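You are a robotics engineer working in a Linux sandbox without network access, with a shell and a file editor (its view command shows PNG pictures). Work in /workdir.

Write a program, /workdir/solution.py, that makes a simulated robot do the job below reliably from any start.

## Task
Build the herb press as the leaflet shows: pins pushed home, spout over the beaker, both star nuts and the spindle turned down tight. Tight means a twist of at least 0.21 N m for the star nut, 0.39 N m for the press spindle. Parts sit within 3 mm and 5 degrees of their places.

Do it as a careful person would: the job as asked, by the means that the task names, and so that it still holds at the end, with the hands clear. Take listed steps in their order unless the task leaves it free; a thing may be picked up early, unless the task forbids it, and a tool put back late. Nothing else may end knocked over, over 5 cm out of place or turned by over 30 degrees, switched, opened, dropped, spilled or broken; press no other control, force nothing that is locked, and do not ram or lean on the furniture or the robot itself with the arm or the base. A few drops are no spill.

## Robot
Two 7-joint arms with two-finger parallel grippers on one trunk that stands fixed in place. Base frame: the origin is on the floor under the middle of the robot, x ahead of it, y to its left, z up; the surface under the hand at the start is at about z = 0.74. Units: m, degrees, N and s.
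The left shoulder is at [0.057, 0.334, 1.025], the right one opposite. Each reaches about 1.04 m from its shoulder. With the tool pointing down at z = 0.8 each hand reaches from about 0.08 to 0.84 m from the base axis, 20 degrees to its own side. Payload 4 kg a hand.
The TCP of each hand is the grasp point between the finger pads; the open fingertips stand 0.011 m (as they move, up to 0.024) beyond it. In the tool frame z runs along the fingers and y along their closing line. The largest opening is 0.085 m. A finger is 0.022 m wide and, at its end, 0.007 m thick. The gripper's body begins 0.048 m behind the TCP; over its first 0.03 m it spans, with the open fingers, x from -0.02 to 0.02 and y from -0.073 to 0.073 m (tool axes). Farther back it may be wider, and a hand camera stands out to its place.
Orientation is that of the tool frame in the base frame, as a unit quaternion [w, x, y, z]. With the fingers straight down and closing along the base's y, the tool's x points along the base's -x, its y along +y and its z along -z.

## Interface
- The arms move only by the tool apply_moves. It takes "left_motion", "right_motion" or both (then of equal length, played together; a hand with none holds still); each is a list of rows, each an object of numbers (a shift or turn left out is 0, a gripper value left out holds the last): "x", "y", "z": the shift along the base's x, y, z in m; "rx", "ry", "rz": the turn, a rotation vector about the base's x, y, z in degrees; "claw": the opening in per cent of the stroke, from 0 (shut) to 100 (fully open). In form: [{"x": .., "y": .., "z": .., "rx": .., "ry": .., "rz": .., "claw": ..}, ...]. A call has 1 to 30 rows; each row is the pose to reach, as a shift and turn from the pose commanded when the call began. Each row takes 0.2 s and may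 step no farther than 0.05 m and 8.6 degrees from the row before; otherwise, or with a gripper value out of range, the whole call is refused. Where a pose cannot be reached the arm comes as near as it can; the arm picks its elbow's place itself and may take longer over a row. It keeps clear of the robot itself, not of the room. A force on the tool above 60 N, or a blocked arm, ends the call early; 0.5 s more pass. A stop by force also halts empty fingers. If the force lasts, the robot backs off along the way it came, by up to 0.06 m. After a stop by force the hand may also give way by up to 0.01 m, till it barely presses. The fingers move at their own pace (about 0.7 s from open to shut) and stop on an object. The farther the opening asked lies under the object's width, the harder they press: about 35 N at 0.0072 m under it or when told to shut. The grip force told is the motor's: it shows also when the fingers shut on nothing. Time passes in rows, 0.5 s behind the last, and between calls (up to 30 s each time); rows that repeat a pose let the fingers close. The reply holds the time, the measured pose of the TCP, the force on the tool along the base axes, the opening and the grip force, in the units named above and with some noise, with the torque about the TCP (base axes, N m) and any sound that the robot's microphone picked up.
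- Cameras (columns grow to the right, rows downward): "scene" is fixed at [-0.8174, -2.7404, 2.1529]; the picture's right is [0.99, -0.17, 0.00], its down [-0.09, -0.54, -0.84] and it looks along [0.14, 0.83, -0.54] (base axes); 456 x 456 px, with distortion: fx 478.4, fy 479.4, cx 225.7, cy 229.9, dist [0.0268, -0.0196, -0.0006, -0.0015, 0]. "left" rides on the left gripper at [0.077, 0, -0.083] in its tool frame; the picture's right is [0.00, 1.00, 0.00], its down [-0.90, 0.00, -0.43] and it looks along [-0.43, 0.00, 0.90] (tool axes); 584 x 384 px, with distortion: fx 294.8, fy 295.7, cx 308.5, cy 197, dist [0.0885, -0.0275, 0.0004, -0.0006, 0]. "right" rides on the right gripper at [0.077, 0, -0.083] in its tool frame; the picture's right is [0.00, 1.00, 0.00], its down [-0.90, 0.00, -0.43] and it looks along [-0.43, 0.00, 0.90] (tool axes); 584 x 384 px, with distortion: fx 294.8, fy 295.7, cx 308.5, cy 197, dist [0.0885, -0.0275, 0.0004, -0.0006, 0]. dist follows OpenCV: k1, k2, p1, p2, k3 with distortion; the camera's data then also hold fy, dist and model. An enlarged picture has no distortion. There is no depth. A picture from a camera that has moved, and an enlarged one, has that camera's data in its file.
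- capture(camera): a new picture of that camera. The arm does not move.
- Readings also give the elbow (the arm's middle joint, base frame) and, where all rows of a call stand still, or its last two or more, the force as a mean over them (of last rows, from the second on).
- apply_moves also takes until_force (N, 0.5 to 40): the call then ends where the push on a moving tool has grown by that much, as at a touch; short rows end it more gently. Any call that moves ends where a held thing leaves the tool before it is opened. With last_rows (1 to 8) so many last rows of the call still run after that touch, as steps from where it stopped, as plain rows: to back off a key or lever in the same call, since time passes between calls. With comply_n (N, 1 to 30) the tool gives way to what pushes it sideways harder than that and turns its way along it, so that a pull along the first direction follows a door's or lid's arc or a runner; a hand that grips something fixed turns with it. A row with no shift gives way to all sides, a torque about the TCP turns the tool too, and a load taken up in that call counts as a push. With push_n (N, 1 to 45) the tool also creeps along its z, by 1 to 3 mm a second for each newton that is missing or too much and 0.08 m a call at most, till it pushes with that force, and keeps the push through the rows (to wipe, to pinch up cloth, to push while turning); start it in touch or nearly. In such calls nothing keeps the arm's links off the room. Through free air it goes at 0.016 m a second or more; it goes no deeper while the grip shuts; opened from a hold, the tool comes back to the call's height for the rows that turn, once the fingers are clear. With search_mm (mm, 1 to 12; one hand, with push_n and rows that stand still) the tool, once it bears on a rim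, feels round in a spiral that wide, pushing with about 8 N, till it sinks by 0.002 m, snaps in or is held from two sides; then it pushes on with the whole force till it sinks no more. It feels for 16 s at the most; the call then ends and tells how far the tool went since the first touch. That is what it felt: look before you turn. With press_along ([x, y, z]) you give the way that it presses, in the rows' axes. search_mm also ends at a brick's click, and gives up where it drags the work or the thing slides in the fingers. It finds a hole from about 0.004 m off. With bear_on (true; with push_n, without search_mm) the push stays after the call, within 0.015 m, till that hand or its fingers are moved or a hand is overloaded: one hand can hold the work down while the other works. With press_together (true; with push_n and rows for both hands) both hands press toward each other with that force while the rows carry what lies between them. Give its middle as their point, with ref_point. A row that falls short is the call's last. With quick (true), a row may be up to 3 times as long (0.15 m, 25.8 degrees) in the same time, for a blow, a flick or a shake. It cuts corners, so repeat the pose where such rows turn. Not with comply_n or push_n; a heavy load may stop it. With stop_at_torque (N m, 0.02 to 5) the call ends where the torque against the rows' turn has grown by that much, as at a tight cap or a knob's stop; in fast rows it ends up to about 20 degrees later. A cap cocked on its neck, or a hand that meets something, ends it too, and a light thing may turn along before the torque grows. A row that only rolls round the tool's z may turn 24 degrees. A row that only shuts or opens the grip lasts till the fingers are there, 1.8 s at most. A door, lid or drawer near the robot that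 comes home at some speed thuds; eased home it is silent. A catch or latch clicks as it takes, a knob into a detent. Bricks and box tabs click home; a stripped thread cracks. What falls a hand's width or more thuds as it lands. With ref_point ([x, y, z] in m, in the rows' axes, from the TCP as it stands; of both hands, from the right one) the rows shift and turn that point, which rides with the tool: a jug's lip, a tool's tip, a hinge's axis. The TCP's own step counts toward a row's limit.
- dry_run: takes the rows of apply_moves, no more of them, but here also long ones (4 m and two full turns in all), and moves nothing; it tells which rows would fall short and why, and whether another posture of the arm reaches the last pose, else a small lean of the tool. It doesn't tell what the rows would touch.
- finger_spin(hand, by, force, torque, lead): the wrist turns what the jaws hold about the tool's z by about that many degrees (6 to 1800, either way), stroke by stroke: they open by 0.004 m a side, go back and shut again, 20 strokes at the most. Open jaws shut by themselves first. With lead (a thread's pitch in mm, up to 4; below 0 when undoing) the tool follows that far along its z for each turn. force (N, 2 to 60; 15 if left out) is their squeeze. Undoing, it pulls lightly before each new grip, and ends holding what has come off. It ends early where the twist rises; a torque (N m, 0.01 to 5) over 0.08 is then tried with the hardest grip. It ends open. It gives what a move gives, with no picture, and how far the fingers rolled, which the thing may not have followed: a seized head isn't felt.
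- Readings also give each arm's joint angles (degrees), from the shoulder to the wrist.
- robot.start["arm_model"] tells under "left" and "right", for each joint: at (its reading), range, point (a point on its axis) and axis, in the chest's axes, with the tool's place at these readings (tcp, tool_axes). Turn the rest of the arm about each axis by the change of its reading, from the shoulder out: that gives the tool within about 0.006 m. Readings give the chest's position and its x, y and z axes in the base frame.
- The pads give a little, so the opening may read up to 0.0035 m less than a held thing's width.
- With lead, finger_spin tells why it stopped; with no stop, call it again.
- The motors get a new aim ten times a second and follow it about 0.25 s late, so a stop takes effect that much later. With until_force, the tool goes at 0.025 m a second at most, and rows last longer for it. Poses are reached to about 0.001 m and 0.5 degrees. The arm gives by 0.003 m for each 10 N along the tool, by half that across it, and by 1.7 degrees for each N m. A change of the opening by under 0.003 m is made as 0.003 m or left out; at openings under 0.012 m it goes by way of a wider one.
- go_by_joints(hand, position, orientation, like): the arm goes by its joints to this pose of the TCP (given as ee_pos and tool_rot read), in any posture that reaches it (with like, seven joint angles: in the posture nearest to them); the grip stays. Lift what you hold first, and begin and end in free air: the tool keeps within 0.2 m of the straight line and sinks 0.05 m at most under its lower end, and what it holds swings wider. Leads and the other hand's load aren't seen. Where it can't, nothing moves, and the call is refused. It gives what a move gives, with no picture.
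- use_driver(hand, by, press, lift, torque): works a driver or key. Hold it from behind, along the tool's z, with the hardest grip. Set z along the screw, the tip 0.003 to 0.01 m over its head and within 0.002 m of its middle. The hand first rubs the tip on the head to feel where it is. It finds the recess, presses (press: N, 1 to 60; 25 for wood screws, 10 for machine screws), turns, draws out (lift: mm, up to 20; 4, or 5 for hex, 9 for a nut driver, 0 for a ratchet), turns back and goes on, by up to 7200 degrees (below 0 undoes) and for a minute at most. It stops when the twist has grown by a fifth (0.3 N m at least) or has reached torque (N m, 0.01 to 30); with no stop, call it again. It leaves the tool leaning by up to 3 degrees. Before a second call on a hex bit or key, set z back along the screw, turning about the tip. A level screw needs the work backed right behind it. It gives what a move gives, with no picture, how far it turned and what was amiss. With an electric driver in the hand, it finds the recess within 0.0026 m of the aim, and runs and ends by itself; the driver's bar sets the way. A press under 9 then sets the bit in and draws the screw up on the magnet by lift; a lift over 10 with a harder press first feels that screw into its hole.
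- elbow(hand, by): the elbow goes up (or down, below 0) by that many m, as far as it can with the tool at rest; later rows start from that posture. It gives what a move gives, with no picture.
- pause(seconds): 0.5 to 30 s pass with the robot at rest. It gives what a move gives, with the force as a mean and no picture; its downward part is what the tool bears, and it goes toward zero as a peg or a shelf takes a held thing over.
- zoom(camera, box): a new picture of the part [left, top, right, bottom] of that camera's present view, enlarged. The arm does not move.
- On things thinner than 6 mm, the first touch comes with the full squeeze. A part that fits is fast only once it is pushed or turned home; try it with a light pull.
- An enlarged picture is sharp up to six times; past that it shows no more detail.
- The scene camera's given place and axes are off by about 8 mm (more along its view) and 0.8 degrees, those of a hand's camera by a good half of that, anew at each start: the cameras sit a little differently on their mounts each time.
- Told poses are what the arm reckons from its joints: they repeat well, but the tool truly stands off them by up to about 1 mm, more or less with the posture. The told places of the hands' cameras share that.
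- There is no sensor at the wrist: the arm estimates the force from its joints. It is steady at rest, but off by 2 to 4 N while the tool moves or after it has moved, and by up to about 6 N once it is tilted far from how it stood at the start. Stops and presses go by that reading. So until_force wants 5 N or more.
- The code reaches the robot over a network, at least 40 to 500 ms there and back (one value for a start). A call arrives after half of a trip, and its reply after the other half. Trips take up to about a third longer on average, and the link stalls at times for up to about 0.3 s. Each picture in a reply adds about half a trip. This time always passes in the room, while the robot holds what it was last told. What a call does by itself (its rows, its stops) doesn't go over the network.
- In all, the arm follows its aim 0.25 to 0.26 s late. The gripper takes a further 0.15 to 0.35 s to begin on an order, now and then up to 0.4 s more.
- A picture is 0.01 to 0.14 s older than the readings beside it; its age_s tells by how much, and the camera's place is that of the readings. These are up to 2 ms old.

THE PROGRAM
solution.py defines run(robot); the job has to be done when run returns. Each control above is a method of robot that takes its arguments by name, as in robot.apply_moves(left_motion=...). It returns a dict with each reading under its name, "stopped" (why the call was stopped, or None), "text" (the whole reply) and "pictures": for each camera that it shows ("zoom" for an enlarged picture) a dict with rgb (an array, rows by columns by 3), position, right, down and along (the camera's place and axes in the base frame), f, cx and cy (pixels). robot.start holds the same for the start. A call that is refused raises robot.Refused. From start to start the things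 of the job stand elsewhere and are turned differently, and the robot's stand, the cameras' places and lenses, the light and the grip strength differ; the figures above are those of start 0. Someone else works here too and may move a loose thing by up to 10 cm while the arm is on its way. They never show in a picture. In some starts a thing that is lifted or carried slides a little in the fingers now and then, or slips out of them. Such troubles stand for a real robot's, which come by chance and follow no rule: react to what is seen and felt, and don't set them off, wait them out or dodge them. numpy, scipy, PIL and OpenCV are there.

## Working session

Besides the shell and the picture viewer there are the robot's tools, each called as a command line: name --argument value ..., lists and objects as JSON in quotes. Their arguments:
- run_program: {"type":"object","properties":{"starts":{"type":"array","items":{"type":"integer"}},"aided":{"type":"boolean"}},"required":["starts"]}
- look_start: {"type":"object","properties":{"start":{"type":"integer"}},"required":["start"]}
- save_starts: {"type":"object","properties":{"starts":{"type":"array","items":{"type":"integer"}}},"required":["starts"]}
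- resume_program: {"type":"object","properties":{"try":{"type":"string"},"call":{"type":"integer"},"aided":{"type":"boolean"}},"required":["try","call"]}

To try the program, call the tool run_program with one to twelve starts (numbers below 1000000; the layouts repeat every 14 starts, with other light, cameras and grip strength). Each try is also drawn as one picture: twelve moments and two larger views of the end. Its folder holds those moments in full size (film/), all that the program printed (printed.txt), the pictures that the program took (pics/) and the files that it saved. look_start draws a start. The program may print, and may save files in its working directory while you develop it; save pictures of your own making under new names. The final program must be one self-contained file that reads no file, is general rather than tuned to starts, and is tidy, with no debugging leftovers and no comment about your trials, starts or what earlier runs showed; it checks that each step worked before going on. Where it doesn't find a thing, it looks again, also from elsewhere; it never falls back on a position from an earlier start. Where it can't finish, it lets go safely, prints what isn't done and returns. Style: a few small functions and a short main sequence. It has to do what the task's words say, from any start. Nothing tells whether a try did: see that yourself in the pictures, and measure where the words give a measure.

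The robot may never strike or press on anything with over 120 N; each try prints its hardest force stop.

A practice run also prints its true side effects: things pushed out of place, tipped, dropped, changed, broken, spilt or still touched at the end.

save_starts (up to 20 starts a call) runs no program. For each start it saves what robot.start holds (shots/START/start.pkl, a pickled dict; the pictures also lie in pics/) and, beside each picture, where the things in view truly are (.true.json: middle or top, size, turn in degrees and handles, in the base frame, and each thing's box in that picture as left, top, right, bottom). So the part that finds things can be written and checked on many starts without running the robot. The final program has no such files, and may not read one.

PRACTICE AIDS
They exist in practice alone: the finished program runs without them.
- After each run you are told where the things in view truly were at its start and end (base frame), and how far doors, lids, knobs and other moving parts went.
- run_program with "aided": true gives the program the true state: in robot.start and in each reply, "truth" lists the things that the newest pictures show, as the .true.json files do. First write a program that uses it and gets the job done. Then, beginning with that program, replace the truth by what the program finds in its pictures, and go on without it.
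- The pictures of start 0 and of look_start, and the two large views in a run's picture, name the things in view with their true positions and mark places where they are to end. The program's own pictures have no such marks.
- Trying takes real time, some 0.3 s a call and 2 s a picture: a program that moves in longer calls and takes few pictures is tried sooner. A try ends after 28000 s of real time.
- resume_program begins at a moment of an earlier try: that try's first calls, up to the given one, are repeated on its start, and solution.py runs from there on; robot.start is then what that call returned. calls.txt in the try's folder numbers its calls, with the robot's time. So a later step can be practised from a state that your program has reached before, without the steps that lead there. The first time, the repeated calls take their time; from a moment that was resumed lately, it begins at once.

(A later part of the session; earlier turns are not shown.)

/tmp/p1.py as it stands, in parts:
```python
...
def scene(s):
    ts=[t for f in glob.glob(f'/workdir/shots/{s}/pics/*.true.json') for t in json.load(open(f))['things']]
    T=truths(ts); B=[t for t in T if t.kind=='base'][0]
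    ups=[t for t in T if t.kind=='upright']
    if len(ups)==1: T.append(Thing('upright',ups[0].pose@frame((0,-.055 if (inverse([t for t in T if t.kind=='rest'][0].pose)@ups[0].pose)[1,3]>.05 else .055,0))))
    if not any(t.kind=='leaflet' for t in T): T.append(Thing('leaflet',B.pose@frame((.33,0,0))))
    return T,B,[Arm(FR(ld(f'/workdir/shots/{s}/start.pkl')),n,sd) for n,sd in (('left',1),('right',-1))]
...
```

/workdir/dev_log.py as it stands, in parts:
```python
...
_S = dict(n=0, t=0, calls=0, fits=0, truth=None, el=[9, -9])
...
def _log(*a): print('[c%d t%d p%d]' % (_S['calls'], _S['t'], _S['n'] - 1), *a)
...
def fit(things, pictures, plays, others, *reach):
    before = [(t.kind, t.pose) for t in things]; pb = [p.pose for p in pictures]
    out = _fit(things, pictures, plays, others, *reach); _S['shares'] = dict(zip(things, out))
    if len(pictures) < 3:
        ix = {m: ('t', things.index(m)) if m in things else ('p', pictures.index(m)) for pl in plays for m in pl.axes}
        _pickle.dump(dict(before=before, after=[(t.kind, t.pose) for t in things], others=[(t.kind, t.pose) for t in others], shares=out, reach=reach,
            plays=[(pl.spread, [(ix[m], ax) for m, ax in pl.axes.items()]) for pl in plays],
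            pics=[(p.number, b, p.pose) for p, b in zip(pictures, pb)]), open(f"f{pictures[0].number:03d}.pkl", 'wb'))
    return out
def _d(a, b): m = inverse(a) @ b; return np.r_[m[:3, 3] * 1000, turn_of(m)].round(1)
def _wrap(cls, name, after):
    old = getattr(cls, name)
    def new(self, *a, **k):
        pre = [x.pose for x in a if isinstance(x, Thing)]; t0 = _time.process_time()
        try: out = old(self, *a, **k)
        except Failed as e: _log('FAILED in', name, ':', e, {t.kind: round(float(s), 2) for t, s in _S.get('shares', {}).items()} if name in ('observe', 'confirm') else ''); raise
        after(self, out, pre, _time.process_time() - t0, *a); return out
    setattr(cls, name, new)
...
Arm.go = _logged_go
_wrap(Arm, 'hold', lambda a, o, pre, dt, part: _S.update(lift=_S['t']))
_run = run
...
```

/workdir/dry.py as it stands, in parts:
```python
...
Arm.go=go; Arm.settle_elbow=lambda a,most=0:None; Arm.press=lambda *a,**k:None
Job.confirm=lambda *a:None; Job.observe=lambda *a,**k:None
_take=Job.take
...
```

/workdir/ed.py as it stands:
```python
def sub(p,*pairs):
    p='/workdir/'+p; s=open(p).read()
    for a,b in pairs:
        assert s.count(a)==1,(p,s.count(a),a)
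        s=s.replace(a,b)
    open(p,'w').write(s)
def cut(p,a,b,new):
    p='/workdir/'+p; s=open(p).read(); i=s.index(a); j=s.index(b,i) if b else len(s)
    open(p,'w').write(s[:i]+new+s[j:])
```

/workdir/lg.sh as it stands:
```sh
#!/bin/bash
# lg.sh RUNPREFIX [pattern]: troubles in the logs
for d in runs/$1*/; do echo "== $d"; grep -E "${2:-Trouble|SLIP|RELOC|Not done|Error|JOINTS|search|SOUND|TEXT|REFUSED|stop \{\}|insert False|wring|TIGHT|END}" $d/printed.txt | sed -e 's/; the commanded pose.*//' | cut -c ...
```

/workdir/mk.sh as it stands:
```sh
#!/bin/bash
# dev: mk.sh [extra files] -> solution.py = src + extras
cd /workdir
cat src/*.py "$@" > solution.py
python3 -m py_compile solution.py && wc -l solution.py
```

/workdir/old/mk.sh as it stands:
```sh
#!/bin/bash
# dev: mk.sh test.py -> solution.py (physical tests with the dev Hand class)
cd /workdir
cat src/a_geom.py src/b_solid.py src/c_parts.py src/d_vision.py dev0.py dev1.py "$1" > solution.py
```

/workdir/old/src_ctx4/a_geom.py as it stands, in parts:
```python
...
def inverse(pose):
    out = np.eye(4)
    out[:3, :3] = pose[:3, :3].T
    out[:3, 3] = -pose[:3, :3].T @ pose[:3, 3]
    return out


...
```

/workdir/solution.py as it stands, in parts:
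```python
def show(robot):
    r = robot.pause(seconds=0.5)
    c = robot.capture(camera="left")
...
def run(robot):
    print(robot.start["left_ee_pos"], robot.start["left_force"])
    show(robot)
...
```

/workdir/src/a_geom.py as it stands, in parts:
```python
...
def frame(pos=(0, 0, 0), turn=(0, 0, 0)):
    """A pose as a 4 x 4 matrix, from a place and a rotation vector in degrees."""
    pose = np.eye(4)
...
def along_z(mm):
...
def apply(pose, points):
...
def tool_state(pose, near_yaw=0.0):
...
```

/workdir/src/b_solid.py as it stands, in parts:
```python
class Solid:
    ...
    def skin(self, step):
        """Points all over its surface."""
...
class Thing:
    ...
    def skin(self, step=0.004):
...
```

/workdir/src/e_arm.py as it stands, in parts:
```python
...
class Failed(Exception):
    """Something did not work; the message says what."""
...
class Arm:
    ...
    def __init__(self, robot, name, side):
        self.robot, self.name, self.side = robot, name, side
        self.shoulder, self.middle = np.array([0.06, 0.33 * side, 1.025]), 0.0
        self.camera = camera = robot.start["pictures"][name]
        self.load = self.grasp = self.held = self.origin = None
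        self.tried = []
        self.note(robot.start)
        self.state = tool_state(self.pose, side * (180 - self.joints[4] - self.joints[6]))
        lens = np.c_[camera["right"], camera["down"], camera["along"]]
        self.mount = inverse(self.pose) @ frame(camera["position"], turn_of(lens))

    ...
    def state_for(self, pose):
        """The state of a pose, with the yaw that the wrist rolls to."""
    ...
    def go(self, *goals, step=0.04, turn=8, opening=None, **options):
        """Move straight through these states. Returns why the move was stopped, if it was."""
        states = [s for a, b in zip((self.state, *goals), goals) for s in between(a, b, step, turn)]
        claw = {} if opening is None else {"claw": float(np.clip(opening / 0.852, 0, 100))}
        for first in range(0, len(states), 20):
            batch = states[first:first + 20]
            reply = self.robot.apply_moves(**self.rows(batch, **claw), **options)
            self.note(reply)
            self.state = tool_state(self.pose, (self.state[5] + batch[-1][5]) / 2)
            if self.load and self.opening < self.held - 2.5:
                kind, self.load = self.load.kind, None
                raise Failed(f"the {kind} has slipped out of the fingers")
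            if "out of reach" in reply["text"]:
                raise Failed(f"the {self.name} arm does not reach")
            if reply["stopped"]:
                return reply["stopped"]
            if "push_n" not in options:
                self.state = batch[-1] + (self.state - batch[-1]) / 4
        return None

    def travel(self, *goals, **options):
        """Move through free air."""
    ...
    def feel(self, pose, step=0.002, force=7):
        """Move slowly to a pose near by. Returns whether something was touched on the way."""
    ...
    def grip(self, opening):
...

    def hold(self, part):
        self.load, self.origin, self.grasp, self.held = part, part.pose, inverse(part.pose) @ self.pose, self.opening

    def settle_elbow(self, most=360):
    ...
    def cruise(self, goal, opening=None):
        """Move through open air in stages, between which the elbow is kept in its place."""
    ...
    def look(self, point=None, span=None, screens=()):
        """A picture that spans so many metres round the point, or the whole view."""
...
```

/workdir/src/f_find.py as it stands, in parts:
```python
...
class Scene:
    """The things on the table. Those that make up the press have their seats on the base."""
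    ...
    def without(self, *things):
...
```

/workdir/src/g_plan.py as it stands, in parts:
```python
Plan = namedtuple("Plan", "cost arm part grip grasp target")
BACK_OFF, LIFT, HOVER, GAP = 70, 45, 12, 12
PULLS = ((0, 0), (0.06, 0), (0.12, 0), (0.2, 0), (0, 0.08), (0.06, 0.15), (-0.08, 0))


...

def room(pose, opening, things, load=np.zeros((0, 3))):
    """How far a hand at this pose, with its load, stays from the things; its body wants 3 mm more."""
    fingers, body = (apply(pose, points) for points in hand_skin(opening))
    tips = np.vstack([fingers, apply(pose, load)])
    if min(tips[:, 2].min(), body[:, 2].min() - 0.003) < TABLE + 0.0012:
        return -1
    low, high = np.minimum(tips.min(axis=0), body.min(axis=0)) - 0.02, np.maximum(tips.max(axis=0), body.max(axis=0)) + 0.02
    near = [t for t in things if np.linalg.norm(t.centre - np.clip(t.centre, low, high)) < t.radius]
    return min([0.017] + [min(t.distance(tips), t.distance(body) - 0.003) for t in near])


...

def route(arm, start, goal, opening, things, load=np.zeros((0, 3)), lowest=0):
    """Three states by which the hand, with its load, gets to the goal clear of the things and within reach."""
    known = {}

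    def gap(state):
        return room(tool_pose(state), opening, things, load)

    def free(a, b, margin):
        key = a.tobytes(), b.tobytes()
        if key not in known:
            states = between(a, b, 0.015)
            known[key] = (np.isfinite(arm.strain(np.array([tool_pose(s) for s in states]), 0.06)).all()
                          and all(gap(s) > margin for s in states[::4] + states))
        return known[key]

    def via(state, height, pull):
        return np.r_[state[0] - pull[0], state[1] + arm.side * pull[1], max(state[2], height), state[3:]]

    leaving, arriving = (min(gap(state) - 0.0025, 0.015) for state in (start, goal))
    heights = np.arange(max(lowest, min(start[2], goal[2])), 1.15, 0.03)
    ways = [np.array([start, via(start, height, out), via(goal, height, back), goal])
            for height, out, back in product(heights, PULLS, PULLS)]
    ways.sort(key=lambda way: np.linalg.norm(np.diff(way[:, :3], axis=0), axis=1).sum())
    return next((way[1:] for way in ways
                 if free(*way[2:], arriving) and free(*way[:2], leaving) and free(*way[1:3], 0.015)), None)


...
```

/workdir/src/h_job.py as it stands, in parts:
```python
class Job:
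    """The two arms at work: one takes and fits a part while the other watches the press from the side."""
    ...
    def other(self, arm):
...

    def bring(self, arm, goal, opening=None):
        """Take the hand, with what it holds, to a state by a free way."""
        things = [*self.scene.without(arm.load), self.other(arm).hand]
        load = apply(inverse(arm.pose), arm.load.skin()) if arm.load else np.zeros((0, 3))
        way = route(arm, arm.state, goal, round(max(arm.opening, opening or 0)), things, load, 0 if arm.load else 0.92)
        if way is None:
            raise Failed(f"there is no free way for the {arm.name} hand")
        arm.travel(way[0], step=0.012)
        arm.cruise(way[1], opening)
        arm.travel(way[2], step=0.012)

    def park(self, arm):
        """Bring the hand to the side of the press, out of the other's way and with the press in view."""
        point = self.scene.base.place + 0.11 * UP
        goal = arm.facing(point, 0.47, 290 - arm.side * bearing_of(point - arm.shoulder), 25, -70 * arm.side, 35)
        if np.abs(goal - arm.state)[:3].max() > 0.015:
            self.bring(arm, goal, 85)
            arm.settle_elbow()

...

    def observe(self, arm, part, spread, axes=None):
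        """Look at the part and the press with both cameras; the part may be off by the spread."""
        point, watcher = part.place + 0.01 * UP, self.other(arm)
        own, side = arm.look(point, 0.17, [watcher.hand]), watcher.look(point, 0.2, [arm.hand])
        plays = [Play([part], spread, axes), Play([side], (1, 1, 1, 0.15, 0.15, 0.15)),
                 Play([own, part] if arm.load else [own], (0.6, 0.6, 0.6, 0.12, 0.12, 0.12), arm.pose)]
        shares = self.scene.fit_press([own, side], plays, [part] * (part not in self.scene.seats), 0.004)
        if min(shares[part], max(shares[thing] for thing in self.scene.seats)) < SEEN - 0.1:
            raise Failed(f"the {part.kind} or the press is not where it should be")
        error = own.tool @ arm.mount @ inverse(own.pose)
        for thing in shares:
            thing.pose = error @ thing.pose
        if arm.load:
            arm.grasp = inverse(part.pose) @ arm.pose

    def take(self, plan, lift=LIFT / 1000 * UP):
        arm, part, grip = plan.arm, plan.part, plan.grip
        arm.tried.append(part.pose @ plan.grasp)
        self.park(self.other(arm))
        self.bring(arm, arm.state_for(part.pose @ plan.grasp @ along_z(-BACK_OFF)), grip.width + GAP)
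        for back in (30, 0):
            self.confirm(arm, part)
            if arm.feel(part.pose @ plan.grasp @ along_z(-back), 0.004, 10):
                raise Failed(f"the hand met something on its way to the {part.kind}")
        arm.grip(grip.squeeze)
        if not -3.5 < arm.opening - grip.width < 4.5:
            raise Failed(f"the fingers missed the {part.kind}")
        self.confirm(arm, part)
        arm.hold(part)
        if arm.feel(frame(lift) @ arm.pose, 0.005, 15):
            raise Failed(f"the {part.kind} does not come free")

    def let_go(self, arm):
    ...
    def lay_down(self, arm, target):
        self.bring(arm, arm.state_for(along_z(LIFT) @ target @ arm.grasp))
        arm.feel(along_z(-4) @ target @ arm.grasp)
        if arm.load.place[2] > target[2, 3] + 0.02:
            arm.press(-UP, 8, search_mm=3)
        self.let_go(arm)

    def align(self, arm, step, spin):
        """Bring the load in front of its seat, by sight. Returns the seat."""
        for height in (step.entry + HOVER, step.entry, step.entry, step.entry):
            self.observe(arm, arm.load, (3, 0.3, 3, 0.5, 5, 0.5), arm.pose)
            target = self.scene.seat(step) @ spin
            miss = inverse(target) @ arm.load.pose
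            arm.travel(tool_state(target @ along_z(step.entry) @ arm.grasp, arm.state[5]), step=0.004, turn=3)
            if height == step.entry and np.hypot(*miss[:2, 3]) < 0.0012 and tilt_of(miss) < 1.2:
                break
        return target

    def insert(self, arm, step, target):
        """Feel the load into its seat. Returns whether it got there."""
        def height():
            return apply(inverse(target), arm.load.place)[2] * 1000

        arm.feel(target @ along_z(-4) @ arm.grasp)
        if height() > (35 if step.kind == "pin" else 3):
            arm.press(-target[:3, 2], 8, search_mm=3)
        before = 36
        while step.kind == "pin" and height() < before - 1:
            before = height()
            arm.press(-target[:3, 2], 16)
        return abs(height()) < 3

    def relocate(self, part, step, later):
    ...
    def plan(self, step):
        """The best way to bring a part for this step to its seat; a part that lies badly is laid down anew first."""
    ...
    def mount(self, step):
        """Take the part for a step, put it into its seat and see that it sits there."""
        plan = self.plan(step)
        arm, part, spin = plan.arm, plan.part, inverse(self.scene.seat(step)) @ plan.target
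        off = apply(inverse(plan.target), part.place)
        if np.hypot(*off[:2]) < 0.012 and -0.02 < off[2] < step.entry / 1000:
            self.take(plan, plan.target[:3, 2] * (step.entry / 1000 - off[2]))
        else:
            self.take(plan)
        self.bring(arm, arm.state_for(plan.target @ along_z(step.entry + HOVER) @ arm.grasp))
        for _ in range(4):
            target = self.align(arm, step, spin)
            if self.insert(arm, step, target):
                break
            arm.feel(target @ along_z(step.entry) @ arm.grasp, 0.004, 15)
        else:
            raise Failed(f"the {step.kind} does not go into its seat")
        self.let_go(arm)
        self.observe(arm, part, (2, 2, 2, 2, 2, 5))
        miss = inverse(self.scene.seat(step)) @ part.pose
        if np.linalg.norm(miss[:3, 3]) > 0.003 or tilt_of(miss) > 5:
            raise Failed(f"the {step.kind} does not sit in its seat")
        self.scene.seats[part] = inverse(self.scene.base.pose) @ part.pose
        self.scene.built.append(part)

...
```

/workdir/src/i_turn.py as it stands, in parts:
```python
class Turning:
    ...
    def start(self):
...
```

View /workdir/v/c.png

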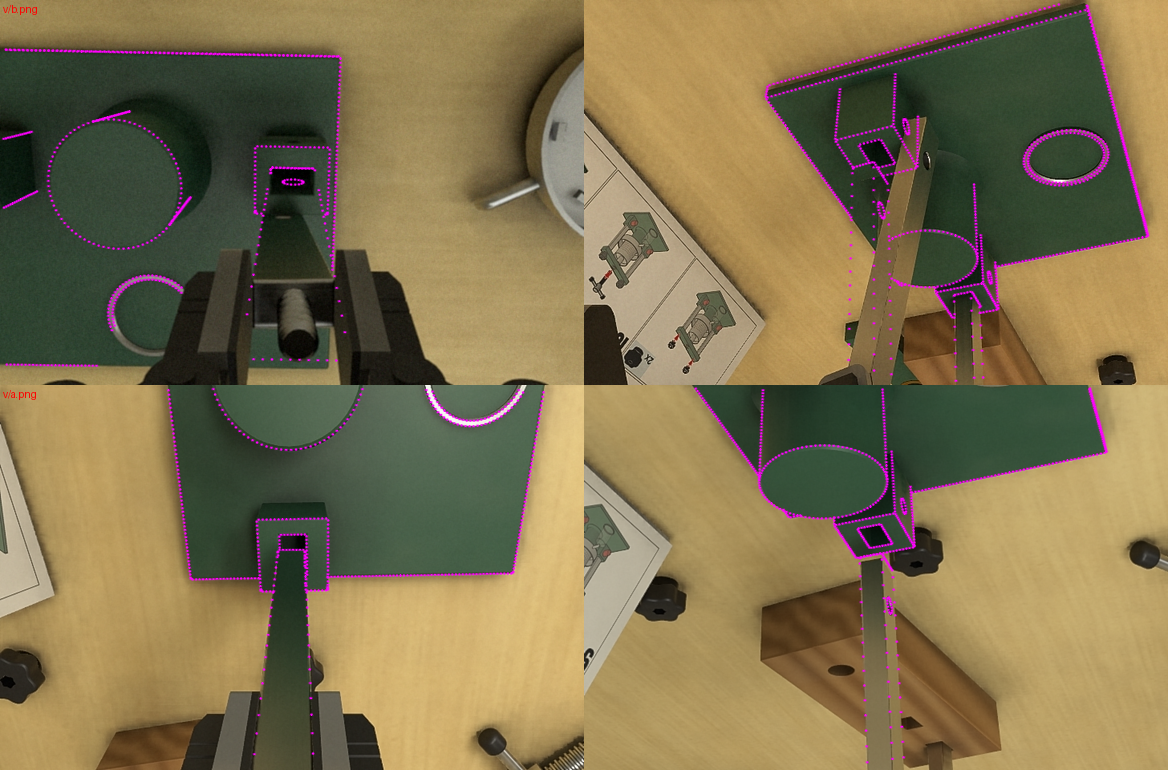

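```bash
cd /workdir && python3 - <<'E'
from ed import *
cut('src/h_job.py','    def bring(self','    def park(self','''    def approach(self, arm, goal, opening=None):
        """Take the hand, with what it holds, by a free way to where it can go straight to the goal."""
        things = [*self.scene.without(arm.load), self.other(arm).hand]
        load = apply(inverse(arm.pose), arm.load.skin()) if arm.load else NO_LOAD
        way = route(arm, arm.state, goal, round(max(arm.opening, opening or 0)), things, load)
        if way is None:
            raise Failed(f"there is no free way for the {arm.name} hand")
        arm.travel(way[0], step=0.012)
        arm.cruise(way[1], opening)

    def bring(self, arm, goal, opening):
        self.approach(arm, goal, opening)
        arm.travel(goal, step=0.012)

    def carry(self, arm, pose):
        """Bring the load to a pose; the way is planned anew when it has slid in the fingers or touched something."""
        for _ in range(4):
            self.approach(arm, arm.state_for(pose @ arm.grasp))
            if not (self.follow(arm) or arm.feel(pose @ arm.grasp, 0.005, 12)):
                return
        raise Failed(f"the {arm.load.kind} cannot be brought to its place")

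''')
sub('src/h_job.py',('''    def observe(self, arm, part, spread''','''    def follow(self, arm):
        """Look how the load sits in the fingers. Returns whether it has slid."""
        part, watcher = arm.load, self.other(arm)
        pictures = [arm.look(screens=[watcher.hand]), watcher.look(part.centre, 2 * part.radius + 0.08, [arm.hand])]
        slid = self.scene.track(part, arm.pose, pictures)
        arm.grasp = inverse(part.pose) @ arm.pose
        return slid

    def observe(self, arm, part, spread'''),
('''        if min(shares[part], max(''','''        if arm.load and shares[part] < LIKELY and self.follow(arm):
            return self.observe(arm, part, spread, axes)
        if min(shares[part], max('''),
('''        arm.hold(part)
        if arm.feel(frame(lift) @ arm.pose, 0.005, 15):
            raise Failed(f"the {part.kind} does not come free")
''','''        arm.hold(part, grip.squeeze)
        for _ in range(4):
            stuck = arm.feel(frame(lift) @ arm.origin @ arm.grasp, 0.005, 15)
            if not (self.follow(arm) or stuck):
                return
        raise Failed(f"the {part.kind} does not come free")
'''),
("        self.bring(arm, arm.state_for(along_z(LIFT) @ target @ arm.grasp))\n","        self.carry(arm, along_z(LIFT) @ target)\n"),
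("            arm.travel(tool_state(target @ along_z(step.entry) @ arm.grasp, arm.state[5]), step=0.004, turn=3)\n","            arm.feel(target @ along_z(step.entry) @ arm.grasp, 0.004, 12)\n"),
("        self.bring(arm, arm.state_for(plan.target @ along_z(step.entry + HOVER) @ arm.grasp))\n","        self.carry(arm, plan.target @ along_z(step.entry + HOVER))\n"),
('''        arm.feel(target @ along_z(-4) @ arm.grasp)
        if height() > (35 if step.kind == "pin" else 3):''','''        doubt = max(3, step.entry / 5)
        arm.feel(target @ along_z(-doubt - 1) @ arm.grasp)
        if height() > (35 if step.kind == "pin" else doubt):'''),
("        return abs(height()) < 3\n","        return abs(height()) < doubt\n"),
)
sub('src/e_arm.py',('''    def hold(self, part):
        self.load, self.origin, self.grasp, self.held = part, part.pose, inverse(part.pose) @ self.pose, self.opening
''','''    def hold(self, part, squeeze):
        self.load, self.origin, self.grasp = part, part.pose, inverse(part.pose) @ self.pose
        self.empty = min(squeeze + 3, (squeeze + self.opening) / 2)
'''),("self.opening < self.held - 2.5:","self.opening < self.empty:"),("self.grasp = self.held = self.origin","self.grasp = self.empty = self.origin"))
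sub('src/g_plan.py',("BACK_OFF, LIFT, HOVER, GAP = 70, 45, 12, 12\n","BACK_OFF, LIFT, HOVER, GAP = 70, 45, 12, 12\nNO_LOAD = np.zeros((0, 3))\n"),
("things, load=np.zeros((0, 3))):","things, load=NO_LOAD):"),
('''things, load=np.zeros((0, 3)), lowest=0):
    """Three states by which the hand, with its load, gets to the goal clear of the things and within reach."""''','''things, load):
    """Two states by way of which the hand gets to the goal clear of the things, even if its load sags, or None."""'''),
("max(lowest, min(start[2], goal[2]))","max(0 if len(load) else 0.92, min(start[2], goal[2]))"),
('''    return next((way[1:] for way in ways
                 if free(*way[2:], arriving) and free(*way[:2], leaving) and free(*way[1:3], 0.015)), None)''',
'''    sag = np.r_[0.02 * UP, 0, 0, 0] * bool(len(load))
    return next((way[1:3] for way in ways if free(*way[2:], arriving) and free(*way[:2], leaving)
                 and free(*way[1:3], 0.015) and free(*way[1:3] - sag, 0.004)), None)'''))
sub('dev_log.py',("_wrap(Arm, 'hold', lambda a, o, pre, dt, part: _S.update(lift=_S['t']))","""_wrap(Arm, 'hold', lambda a, o, pre, dt, *r: _S.update(lift=_S['t']))
_track = Scene.track
def track(s, part, tool, pictures):
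    before = part.pose; out = _track(s, part, tool, pictures)
    _pickle.dump(dict(kind=part.kind, before=before, after=part.pose, tool=tool, others=[(t.kind, t.pose) for t in s.without(part)], pics=[p.number for p in pictures]), open(f"t{pictures[0].number:03d}.pkl", 'wb'))
    if out: _log('SLID', part.kind, _d(inverse(tool) @ before @ inverse(before) @ tool, inverse(tool) @ part.pose @ inverse(before) @ tool), 't since lift %.0f' % (_S['t'] - _S.get('lift', 0)))
    return out
Scene.track = track"""),("    if len(pictures) < 3:","    if len(pictures) < 3 and (len(pictures) == 1 or len(things) > 1):"))
sub('dry.py',("Job.confirm=lambda *a:None;","Job.confirm=Job.follow=lambda *a:None;"))
sub('lg.sh',("Trouble|SLIP|","Trouble|SLI|"))
E
grep -h "confirm" runs/029_start52/printed.txt | awk '{print $NF}' | tr '\n' ' '; time ./par.sh dry.py 0 1 2 3 4 5 6 7 8 9 10 11 12 13 | cut -c1-170
```

```text
w16.0 0.09} w15.6 w15.6 w4.0 w16.0 w27.6 w27.6 w15.6 w27.6 w19.6 w19.6 w7.6 w31.6 w31.6 w20.0 w30.0 w30.0 w17.6 w29.6 w29.2 w17.6 w54.4 w54.4 w42.8 w16.0 w16.0 w3.2 w84.8 w84.8 w75.2 w36.0 w36.0 w23.6 w46.0 w46.0 w34.0 layout 0
   prep           spindle  left  w16 cost 1.9 [545. 409.] [  2.  -1. 161.] [105.  48.  45. -13.] -> [364. 271.] [-2. -0. 11.] [126.  65.  43.  98.]
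   ok 22+18s []
layout 2
   prep           spindle  left  w16 cost 3.0 [734. 337.] [ 2.  5. 71.] [39. 27. 79. 96.] -> [499. 564.] [ -1.   5. 101.] [91. 33. 53. 76.]
   11spindle      spindle  left  w16 cost 12.1 [499. 564.] [29. 10. 99.] [95. 61. 67. 40.] -> [647. 100.] [-53. -14. 105.] [ 89. -43.  44. 106.]
   ok 19+18s []
layout 4
   ok 15+21s []
layout 6
   ok 12+19s []
layout 8
   prep           spindle  left  w16 cost 2.6 [678. 116.] [  1.  -0. 175.] [ 38.  27.  75. -23.] -> [482. 394.] [  1.   1. 235.] [104.  43.  45. -81.]
   ok 24+19s []
layout 10
   prep           pan      right w4 cost 2.7 [ 787. -192.] [   0.    0. -267.] [  43.   26.   73. -109.] -> [ 516. -193.] [  -0.    0. -147.] [96. 35. 47. -6.]
   prep           spindle  left  w15 cost 18.9 [839. 349.] [ -4. -30. 172.] [43. 22. 39.  9.] -> [490. 460.] [-12.  28.  22.] [ 78.  16.  77. 153.]
   ok 46+19s []
layout 12
   11spindle      spindle  left  w16 cost 12.6 [782. 273.] [  9. -30.  -0.] [ 89.  84.  37. 104.] -> [597.  49.] [-55.  -0.  90.] [ 85. -38.  54. 108.]
   ok 15+20s []
layout 1
   ok 13+18s []
layout 3
   prep           pan      right w4 cost 2.1 [ 752. -261.] [   0.    0. -260.] [  59.   28.   65. -101.] -> [ 703. -305.] [   0.    0. -200.] [ 64.  28.  63. -34.]
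   prep           spindle  left  w16 cost 5.0 [759.  11.] [-12. -14. 175.] [ 32.  21.  58. -23.] -> [539. 410.] [-18.   3. 115.] [87. 10. 51. 70.]
   ok 47+16s []
layout 5
   ok 13+18s []
layout 7
   11spindle      spindle  left  w16 cost 13.2 [759. 462.] [-25. -18. 291.] [ 53.  -7.  56. -79.] -> [647.  50.] [-53. -14. 105.] [ 89. -45.  40. 104.]
   ok 12+18s []
layout 9
   11spindle      spindle  left  w16 cost 12.3 [449. 348.] [ -7.  30. 179.] [72. 17. 81. -8.] -> [548.  -0.] [-53.  14.  75.] [ 79. -34.  64. 110.]
   ok 16+23s []
layout 11
   11spindle      spindle  left  w16 cost 12.5 [833. 271.] [  6. -31. 173.] [ 79.  74.  33. -57.] -> [598. -51.] [-55.   0. 270.] [ 82. -40.  47. -77.]
   ok 14+20s []
layout 13
   prep           crossbar left  w34 cost 16.5 [830. 308.] [ -0. -10. 268.] [ 28.  27.  70. -96.] -> [657. 530.] [ -0. -10. 268.] [ 77.  31.  44. -89.]
   11spindle      spindle  left  w16 cost 14.2 [501. 471.] [ 10.  30. 181.] [ 56.  34.  93. -10.] -> [697.  50.] [-53. -14. 105.] [ 77. -40.  45.  98.]
   ok 15+22s []
real	4m47.125s
user	8m59.741s
sys	0m2.077s
```

```bash
cd /workdir && ./mk.sh dev_log.py && cp -r src old/src_ctx7a
```

```text
1382 solution.py
```

run_program --starts '[55,45,42,3]' --aided true

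```text
start 55: the program ran to its end; ended at 2254 s after 1264 calls; force stops 0; side effects: none; picture: runs/032_start55/film.png
truly, at the start (base frame, m): steel upright middle [0.738, 0.415, 0.838], turned -90.0 degrees; locking pin middle [0.572, -0.27, 0.757], turned -88.0 degrees; steel upright middle [0.738, 0.36, 0.838], turned -90.0 degrees; locking pin middle [0.574, -0.326, 0.757], turned -88.0 degrees; small beaker middle [0.483, -0.287, 0.765], turned 28.0 degrees; juice pan middle [0.71, -0.202, 0.756], turned -153.0 degrees; perforated basket middle [0.72, -0.361, 0.775], turned 69.0 degrees; pressure plate middle [0.483, 0.02, 0.756], turned 138.0 degrees; press crossbar middle [0.83, 0.307, 0.748], turned -92.0 degrees; star nut middle [0.472, 0.295, 0.75], turned -59.0 degrees; star nut middle [0.629, 0.348, 0.75], turned -123.0 degrees; press spindle middle [0.546, 0.465, 0.751], turned 88.0 degrees; pin cradle middle [0.568, -0.3, 0.749], turned -87.0 degrees; drilled rest middle [0.738, 0.33, 0.76], turned -90.0 degrees; herb press base middle [0.666, 0.05, 0.774], turned -90.0 degrees
truly, at the end (base frame, m): steel upright middle [0.698, -0.03, 0.841], turned -92.0 degrees; locking pin middle [0.687, 0.13, 0.774], turned -91.0 degrees; steel upright middle [0.698, 0.13, 0.841], turned -91.0 degrees; locking pin middle [0.687, -0.03, 0.774], turned -91.0 degrees; small beaker middle [0.609, 0.05, 0.776], turned 166.0 degrees; juice pan middle [0.682, 0.05, 0.816], turned -90.0 degrees; perforated basket middle [0.698, 0.05, 0.846], turned 121.0 degrees; pressure plate middle [0.698, 0.05, 0.882], turned -131.0 degrees; press crossbar middle [0.699, 0.05, 0.912], turned -90.0 degrees; star nut middle [0.698, -0.03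, 0.93], turned 19.0 degrees; star nut middle [0.698, 0.13, 0.93], turned -93.0 degrees; press spindle middle [0.699, 0.05, 0.943], turned 0.0 degrees; pin cradle middle [0.568, -0.3, 0.749], turned -87.0 degrees; drilled rest middle [0.738, 0.33, 0.76], turned -90.0 degrees; herb press base middle [0.666, 0.05, 0.774], turned -90.0 degrees
 SEATED nut [   0.1    0.1    1.6   -0.8   -1.5 -119.9] cpu 6
[c868 t1340 p176]  observe 0.80 base 0.98 [-0.6 -0.9 -0.1 -0.1  0.8  0.3] base [698.12  50.32] 0.27
[c1036 t1787 p176] stop {'stop_at_torque': 0.4} stopped in row 12 (right hand): the torque grew by the amount asked; the commanded pose is now the measured one
[c1047 t1800 p176]  wring True yaw -163 M 0.73 w 28.8
[c1047 t1800 p176] TIGHT nut right lean 18 over floor 1.0
[c1055 t1808 p178]  observe 0.80 base 0.96 [-0.4  0.3 -0.1 -0.6 -0.7  1.3] base [698.1   50.14] 0.15
[c1055 t1808 p178] PLAN spindle left w 16 [500.99 472.13] [ 10.  30. 182.] [-53. -14. 105.] cost 14.2 cpu 0.4
[c1069 t1832 p179]  confirm 0.80 [-2.3  5.7  0.4  0.2  1.2 -2.3] w27.6
[c1072 t1836 p180]  confirm 0.81 [ 0.1 -0.5 -0.3 -0.1 -0.  -0. ] w27.6
[c1076 t1842 p181]  confirm 0.81 [-0.1  0.5  0.1  0.1  0.   0.1] w15.2
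[c1097 t1870 p187]  observe 0.79 base 0.98 [ 5.4  0.5  0.7  0.3 -3.7 -0.1] base [698.37  51.58] 0.3
[c1102 t1875 p189]  observe 0.82 base 0.97 [-0.8 -0.6  0.6 -0.5  0.8  0.2] base [697.93  51.78] 0.16
[c1104 t1881 p189]  insert True [ 0.9 -0.2  0.5 -0.3  0.2  0.1] F [-1.6  0.  -0.2]
[c1111 t1888 p191]  observe 0.89 base 0.96 [-1.   0.1 -0.   0.1 -0.2 -0.2] base [698.25  51.26] 0.2
[c1111 t1888 p191] SEATED spindle [ 0.7  0.   0.4 -0.1 -0.2 89.9] cpu 6
[c1120 t1901 p193]  observe 0.90 base 0.92 [-1.7 -0.5  1.1  0.1  0.1 -0.2] base [698.53  49.88] 0.03
[c1230 t2210 p193] stop {'stop_at_torque': 0.5} stopped in row 12 (left hand): the torque grew by the amount asked; the commanded pose is now the measured one
[c1240 t2223 p193] stop {} stopped in row 2 (left hand): the held thing left the tool; the commanded pose is now the measured one
[c1244 t2229 p193]  wring False yaw 122 M -0.04 w 54.0
[c1245 t2230 p193] stop {'stop_at_torque': 0.5} stopped in row 2 (left hand): the torque grew by the amount asked; the commanded pose is now the measured one
[c1246 t2231 p193] stop {} stopped in row 3 (left hand): the held thing left the tool; the commanded pose is now the measured one
[c1248 t2233 p193]  wring True yaw 119 M 1.99 w 51.2
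[c1248 t2233 p193] TIGHT spindle left lean 12 over floor 0.0
[c1249 t2234 p193] stop {} stopped in row 3 (left hand): the held thing left the tool; the commanded pose is now the measured one
[c1257 t2241 p195]  observe 0.89 base 0.93 [ 0.2  0.3  0.7 -0.  -0.2  3.4] base [698.15  50.44] -0.01
The press is built; the nuts and the spindle are tight.
[c1264 t2253 p195] END elbows [0.12, 0.54] cpu 128

start 45: the program ran to its end; ended at 3208 s after 1517 calls; force stops 0; side effects: none; picture: runs/032_start45/film.png
truly, at the start (base frame, m): steel upright middle [0.78, 0.339, 0.838], turned -108.0 degrees; locking pin middle [0.595, -0.398, 0.757], turned -104.0 degrees; steel upright middle [0.763, 0.287, 0.838], turned -108.0 degrees; locking pin middle [0.582, -0.452, 0.757], turned -104.0 degrees; small beaker middle [0.521, -0.138, 0.765], turned 174.0 degrees; juice pan middle [0.769, -0.257, 0.756], turned 100.0 degrees; perforated basket middle [0.745, -0.457, 0.775], turned 59.0 degrees; pressure plate middle [0.597, -0.24, 0.756], turned 86.0 degrees; press crossbar middle [0.495, 0.121, 0.748], turned -116.0 degrees; star nut middle [0.497, -0.047, 0.75], turned 135.0 degrees; star nut middle [0.54, 0.267, 0.75], turned -80.0 degrees; press spindle middle [0.804, 0.007, 0.751], turned 84.0 degrees; pin cradle middle [0.583, -0.425, 0.749], turned -103.0 degrees
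truly, at the end (base frame, m): steel upright middle [0.698, -0.129, 0.841], turned -90.0 degrees; locking pin middle [0.687, 0.03, 0.774], turned -91.0 degrees; steel upright middle [0.698, 0.03, 0.841], turned -92.0 degrees; locking pin middle [0.686, -0.13, 0.774], turned -89.0 degrees; small beaker middle [0.608, -0.05, 0.776], turned 129.0 degrees; juice pan middle [0.682, -0.05, 0.816], turned -90.0 degrees; perforated basket middle [0.699, -0.05, 0.846], turned 120.0 degrees; pressure plate middle [0.7, -0.049, 0.882], turned 21.0 degrees; press crossbar middle [0.698, -0.05, 0.912], turned -90.0 degrees; star nut middle [0.698, 0.03, 0.93], turned -163.0 degrees; star nut middle [0.698, -0.129, 0.93], turned 18.0 degrees; press spindle middle [0.698, -0.05, 0.943], turned 15.0 degrees; pin cradle middle [0.583, -0.423, 0.749], turned -103.0 degrees; drilled rest middle [0.754, 0.258, 0.76], turned -108.0 degrees; herb press base middle [0.666, -0.05, 0.774], turned -90.0 degrees
55 p217] found 2s base(697,-50) leaflet(975,-40) rest(753,257) cradle(582,-424) spindle(495,413)
[c1238 t2555 p217] RELOCATED spindle [495.05 413.64] -> [495.05 413.64] cpu 4
[c1238 t2555 p217] FAILED in plan : no hand can take the spindle as it lies 
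[c1238 t2555 p217] FAILED in mount : no hand can take the spindle as it lies 
Trouble: no hand can take the spindle as it lies.
[c1277 t2629 p225] found 2s base(697,-50) leaflet(976,-40) rest(753,257) cradle(582,-424) spindle(494,413)
[c1277 t2629 p225] RELOCATED spindle [494.91 413.28] -> [494.91 413.28] cpu 4
[c1277 t2629 p225] FAILED in plan : no hand can take the spindle as it lies 
[c1277 t2629 p225] FAILED in mount : no hand can take the spindle as it lies 
Trouble: no hand can take the spindle as it lies.
[c1315 t2701 p233] found 2s base(697,-49) leaflet(975,-41) rest(753,258) cradle(582,-424) spindle(494,414)
[c1315 t2701 p233] PLAN spindle left w 16 [494.23 414.45] [ 27.  13. 105.] [-53. -14. 105.] cost 12.1 cpu 0.2
[c1328 t2729 p234]  confirm 0.80 [-0.1  1.4 -0.8  1.   0.1 -1.1] w27.7
[c1331 t2734 p235]  confirm 0.75 [-0.   0.3 -0.4 -0.1 -0.   0.2] w27.7
[c1335 t2741 p236]  confirm 0.85 [2.4 0.4 3.2 0.2 0.1 0.3] w15.6
[c1354 t2774 p242]  observe 0.82 base 0.94 [ 1.   0.  -0.2 -0.1 -0.5 -0.1] base [698.35 -49.57] -0.01
[c1359 t2780 p244]  observe 0.83 base 0.97 [ 0.5  0.1 -0.3 -0.  -0.7 -0.1] base [697.9  -49.52] 0.08
[c1361 t2785 p244]  insert True [-0.2  0.3  0.6  0.   0.3  0.1] F [0.8 0.3 7.4]
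[c1368 t2796 p246]  observe 0.85 base 0.97 [ 0.1 -0.4  0.2 -0.1 -0.2 -0.1] base [698.35 -49.7 ] 0.16
[c1368 t2796 p246] SEATED spindle [  0.3   0.5   0.4  -0.1  -0.  104.9] cpu 3
[c1388 t2832 p248]  observe 0.89 base 0.94 [-0.4  0.   1.1  0.2  0.1 -0.1] base [697.87 -49.7 ] 0.02
[c1499 t3177 p248] stop {'stop_at_torque': 0.5} stopped in row 12 (right hand): the torque grew by the amount asked; the commanded pose is now the measured one
[c1502 t3181 p248] stop {} stopped in row 3 (right hand): the held thing left the tool; the commanded pose is now the measured one
[c1502 t3181 p248]  wring True yaw -225 M 0.83 w 54.0
[c1502 t3181 p248] TIGHT spindle right lean 12 over floor 0.0
[c1503 t3183 p248] stop {} stopped in row 3 (right hand): the held thing left the tool; the commanded pose is now the measured one
[c1511 t3192 p250]  observe 0.89 base 0.94 [0.2 0.2 0.9 0.  0.2 2.9] base [697.85 -49.77] 0.05
The press is built; the nuts and the spindle are tight.
[c1517 t3207 p250] END elbows [0.104, 0.5861] cpu 235

start 42: the program ran to its end; ended at 2309 s after 1384 calls; force stops 0; side effects: none; picture: runs/032_start42/film.png
truly, at the start (base frame, m): steel upright middle [0.653, 0.509, 0.838], turned -81.0 degrees; locking pin middle [0.478, -0.28, 0.757], turned -109.0 degrees; steel upright middle [0.662, 0.455, 0.838], turned -81.0 degrees; locking pin middle [0.46, -0.333, 0.757], turned -109.0 degrees; small beaker middle [0.415, -0.012, 0.765], turned 7.0 degrees; juice pan middle [0.591, -0.12, 0.756], turned -95.0 degrees; perforated basket middle [0.611, -0.25, 0.775], turned 106.0 degrees; pressure plate middle [0.438, -0.144, 0.756], turned -110.0 degrees; press crossbar middle [0.374, 0.134, 0.748], turned -102.0 degrees; star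 nut middle [0.599, 0.266, 0.75], turned -150.0 degrees; star nut middle [0.773, 0.265, 0.75], turned 130.0 degrees; press spindle middle [0.502, 0.419, 0.751], turned -108.0 degrees; pin cradle middle [0.464, -0.305, 0.749], turned -109.0 degrees; herb press base middle [0.565, 0.1, 0.774], turned -90.0 degrees; drilled rest middle [0.666, 0.425, 0.76], turned -81.0 degrees; leaflet middle [0.85, 0.012, 0.873], turned -86.0 degrees
truly, at the end (base frame, m): steel upright middle [0.598, 0.02, 0.841], turned -92.0 degrees; locking pin middle [0.587, 0.181, 0.774], turned -92.0 degrees; steel upright middle [0.598, 0.18, 0.841], turned 88.0 degrees; locking pin middle [0.587, 0.021, 0.774], turned -91.0 degrees; small beaker middle [0.508, 0.101, 0.776], turned -112.0 degrees; juice pan middle [0.582, 0.1, 0.816], turned -90.0 degrees; perforated basket middle [0.599, 0.1, 0.846], turned -176.0 degrees; pressure plate middle [0.599, 0.101, 0.882], turned 156.0 degrees; press crossbar middle [0.599, 0.101, 0.912], turned 90.0 degrees; star nut middle [0.598, 0.18, 0.93], turned 99.0 degrees; star nut middle [0.598, 0.021, 0.93], turned 78.0 degrees; press spindle middle [0.599, 0.101, 0.943], turned 19.0 degrees; pin cradle middle [0.464, -0.305, 0.749], turned -108.0 degrees; drilled rest middle [0.666, 0.425, 0.76], turned -81.0 degrees; herb press base middle [0.566, 0.1, 0.774], turned -90.0 degrees; leaflet middle [0.85, 0.012, 0.873], turned -86.0 degrees
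7 p203]  observe 0.76 base 0.97 [ 0.1 -0.5  0.5 -0.5 -0.2 -0. ] base [597.57 100.35] -0.0
[c1011 t1542 p205]  observe 0.77 base 0.98 [ 0.   0.2 -0.1  0.1 -0.1  0. ] base [598.19 100.67] 0.0
[c1013 t1546 p205]  insert True [-0.3 -0.4  1.2 -0.2 -0.2 -0.1] F [0.  0.  0.3]
[c1020 t1553 p207]  observe 0.74 base 0.93 [-0.4  0.7 -0.2 -0.4 -0.3 -0.6] base [597.9   99.91] -0.0
[c1020 t1553 p207] SEATED nut [  0.3   0.2   0.8   0.7  -1.1 179.3] cpu 7
[c1028 t1561 p209]  observe 0.78 base 0.92 [-0.4  0.1  0.4  1.1 -0.5  0.9] base [597.95 100.64] -0.03
[c1158 t1849 p209] stop {'stop_at_torque': 0.4} stopped in row 8 (left hand): the torque grew by the amount asked; the commanded pose is now the measured one
[c1172 t1865 p209]  wring False yaw 145 M 0.09 w 28.8
[c1181 t1886 p209] stop {'stop_at_torque': 0.4} stopped in row 7 (left hand): the torque grew by the amount asked; the commanded pose is now the measured one
[c1184 t1889 p209]  wring True yaw 195 M 0.57 w 28.8
[c1184 t1889 p209] TIGHT nut left lean 6 over floor 0.5
[c1192 t1897 p211]  observe 0.81 base 0.88 [ 0.2  0.  -0.   0.8 -0.5  2.1] base [598.23 100.08] -0.16
[c1192 t1897 p211] PLAN spindle left w 16 [373.33 309.05] [-16.  25. 224.] [-53. -14. 105.] cost 12.1 cpu 0.3
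[c1198 t1906 p212]  confirm 0.92 [ 0.1  0.6 -0.2 -0.2  0.   1. ] w27.6
[c1201 t1910 p213]  confirm 0.92 [ 0.  -0.1 -0.2 -0.1  0.  -0. ] w27.6
[c1205 t1916 p214]  confirm 0.88 [-0.1 -0.3  0.2 -0.3  0.  -0.2] w15.6
[c1227 t1944 p220]  observe 0.82 base 0.97 [ 2.   0.3  0.3  0.1 -1.2 -0.1] base [598.21 100.62] -0.01
[c1232 t1948 p222]  observe 0.83 base 0.98 [ 1.  -0.2 -0.5 -0.3 -0.7  0.2] base [598.31 100.93] -0.0
[c1234 t1953 p222]  insert True [ 0.3 -0.2  0.2 -0.   0.2 -0. ] F [ 1.3  0.5 -0.2]
[c1241 t1960 p224]  observe 0.90 base 0.97 [-0.5  0.2 -0.2 -0.1 -0.3 -0.1] base [598.04 100.51] 0.02
[c1241 t1960 p224] SEATED spindle [  0.9   0.8   0.   -0.1  -0.2 104.8] cpu 4
[c1251 t1972 p226]  observe 0.90 base 0.95 [-0.5 -0.2  0.1  0.2  0.1 -0.4] base [598.1  100.04] -0.07
[c1364 t2284 p226] stop {'stop_at_torque': 0.5} stopped in row 8 (left hand): the torque grew by the amount asked; the commanded pose is now the measured one
[c1370 t2291 p226]  wring True yaw 140 M 0.77 w 51.2
[c1370 t2291 p226] TIGHT spindle left lean 6 over floor 0.0
[c1378 t2298 p228]  observe 0.88 base 0.95 [ 0.   0.2  0.3  0.1 -0.1  1.1] base [597.88 100.35] -0.11
The press is built; the nuts and the spindle are tight.
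[c1384 t2308 p228] END elbows [0.113, 0.574] cpu 164

start 3: the program ran to its end; ended at 1408 s after 914 calls; force stops 0; side effects: none; picture: runs/032_start3/film.png
truly, at the start (base frame, m): steel upright middle [0.78, 0.339, 0.838], turned -108.0 degrees; locking pin middle [0.595, -0.398, 0.757], turned -104.0 degrees; steel upright middle [0.763, 0.287, 0.838], turned -108.0 degrees; locking pin middle [0.582, -0.452, 0.757], turned -104.0 degrees; small beaker middle [0.521, -0.138, 0.765], turned 174.0 degrees; juice pan middle [0.769, -0.257, 0.756], turned 100.0 degrees; perforated basket middle [0.745, -0.457, 0.775], turned 59.0 degrees; pressure plate middle [0.597, -0.24, 0.756], turned 86.0 degrees; press crossbar middle [0.495, 0.121, 0.748], turned -116.0 degrees; star nut middle [0.497, -0.047, 0.75], turned 135.0 degrees; star nut middle [0.54, 0.267, 0.75], turned -80.0 degrees; press spindle middle [0.804, 0.007, 0.751], turned 84.0 degrees; herb press base middle [0.666, -0.05, 0.774], turned -90.0 degrees; pin cradle middle [0.583, -0.425, 0.749], turned -103.0 degrees; drilled rest middle [0.754, 0.258, 0.76], turned -108.0 degrees
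truly, at the end (base frame, m): steel upright middle [0.699, -0.129, 0.841], turned -90.0 degrees; steel upright middle [0.698, 0.031, 0.841], turned -90.0 degrees; locking pin middle [0.687, -0.13, 0.774], turned -90.0 degrees; small beaker middle [0.609, -0.05, 0.776], turned 175.0 degrees; juice pan middle [0.682, -0.05, 0.816], turned -90.0 degrees; perforated basket middle [0.698, -0.049, 0.846], turned 109.0 degrees; pressure plate middle [0.656, -0.209, 0.756], turned 85.0 degrees; press crossbar middle [0.495, 0.121, 0.748], turned -116.0 degrees; star nut middle [0.497, -0.047, 0.75], turned 135.0 degrees; star nut middle [0.54, 0.267, 0.75], turned -80.0 degrees; press spindle middle [0.508, -0.349, 0.751], turned 174.0 degrees; pin cradle middle [0.583, -0.424, 0.749], turned -103.0 degrees; drilled rest middle [0.754, 0.258, 0.76], turned -108.0 degrees; herb press base middle [0.666, -0.05, 0.774], turned -90.0 degrees
4 [698.91 -49.66] [   8.   -9. -135.] [   6.  -10. -150.] cost 5.1 cpu 1.2
[c645 t975 p145]  confirm 0.81 [ 1.4  1.1  6.7 -2.7  2.   0. ] w36.3
[c648 t979 p146]  confirm 0.70 [ 0.1  1.1 -2.1  2.4 -2.7  0.1] w36.3
[c650 t984 p146] FAILED in mount : the fingers missed the plate 
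Trouble: the fingers missed the plate.
[c694 t1046 p154] found 4s base(697,-50) leaflet(976,-41) rest(753,257) cradle(582,-425) crossbar(494,121) spindle(503,-394) nut(496,-46) nut(540,267) plate(697,-49)
[c694 t1046 p154] PLAN plate right w 24 [697.51 -49.89] [  -3.  -12. -195.] [   3.  -12. -165.] cost 5.4 cpu 1.3
[c706 t1073 p155]  confirm 0.87 [ 3.2 -0.7 22.2  1.   3.2 -0.1] w36.1
[c709 t1076 p156]  confirm 0.82 [ 1.  -0.2  0.1  0.   0.   0. ] w36.1
[c711 t1081 p156] FAILED in mount : the fingers missed the plate 
Trouble: the fingers missed the plate.
[c757 t1150 p164] found 4s base(698,-50) leaflet(976,-41) rest(753,257) cradle(582,-424) crossbar(494,121) spindle(504,-394) nut(496,-46) nut(540,267) plate(697,-50)
[c757 t1150 p164] PLAN plate right w 24 [697.99 -50.31] [  12.   -3. -105.] [   3.  -12. -165.] cost 5.8 cpu 1.5
[c770 t1178 p165]  confirm 0.82 [ 1.5  2.6  7.  -2.2  0.4 -0.1] w35.7
[c773 t1182 p166]  confirm 0.66 [-0.1  1.  -1.6  3.  -2.  -0.3] w35.7
[c775 t1186 p166] FAILED in mount : the fingers missed the plate 
Trouble: the fingers missed the plate.
[c821 t1253 p174] found 4s base(698,-50) leaflet(975,-41) rest(753,257) cradle(582,-425) crossbar(495,121) spindle(504,-393) nut(496,-47) nut(540,267) plate(698,-50)
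[c821 t1253 p174] PLAN plate right w 24 [698.56 -50.59] [ -3. -12. -15.] [ -3. -12. -15.] cost 6.1 cpu 1.5
[c836 t1284 p175]  confirm 0.58 [-5.9  2.3 18.  -0.2 -1.6  0. ] w35.7
[c839 t1287 p176]  confirm 0.60 [-0.6  0.3  0.   0.   0.  -0. ] w35.7
[c841 t1291 p176] FAILED in mount : the fingers missed the plate 
Trouble: the fingers missed the plate.
[c891 t1363 p184] found 4s base(698,-50) leaflet(976,-41) rest(753,258) cradle(582,-425) crossbar(495,121) spindle(504,-394) nut(497,-46) nut(540,267) plate(697,-49)
[c891 t1363 p184] PLAN plate right w 24 [697.53 -49.66] [  12.   -3. -285.] [ -3. -12. -15.] cost 6.4 cpu 1.5
[c903 t1390 p185]  confirm 0.48 [-1.2 -2.3  0.   0.   0.   0. ] w35.7
[c906 t1394 p186]  confirm 0.42 [ 0.3 -1.1  0.   0.   0.   0. ] w35.7
[c908 t1398 p186] FAILED in mount : the fingers missed the plate 
Trouble: the fingers missed the plate.
Not done: plate, crossbar, nut, nut, spindle
[c914 t1408 p186] END elbows [0.0649, 0.6] cpu 194
```

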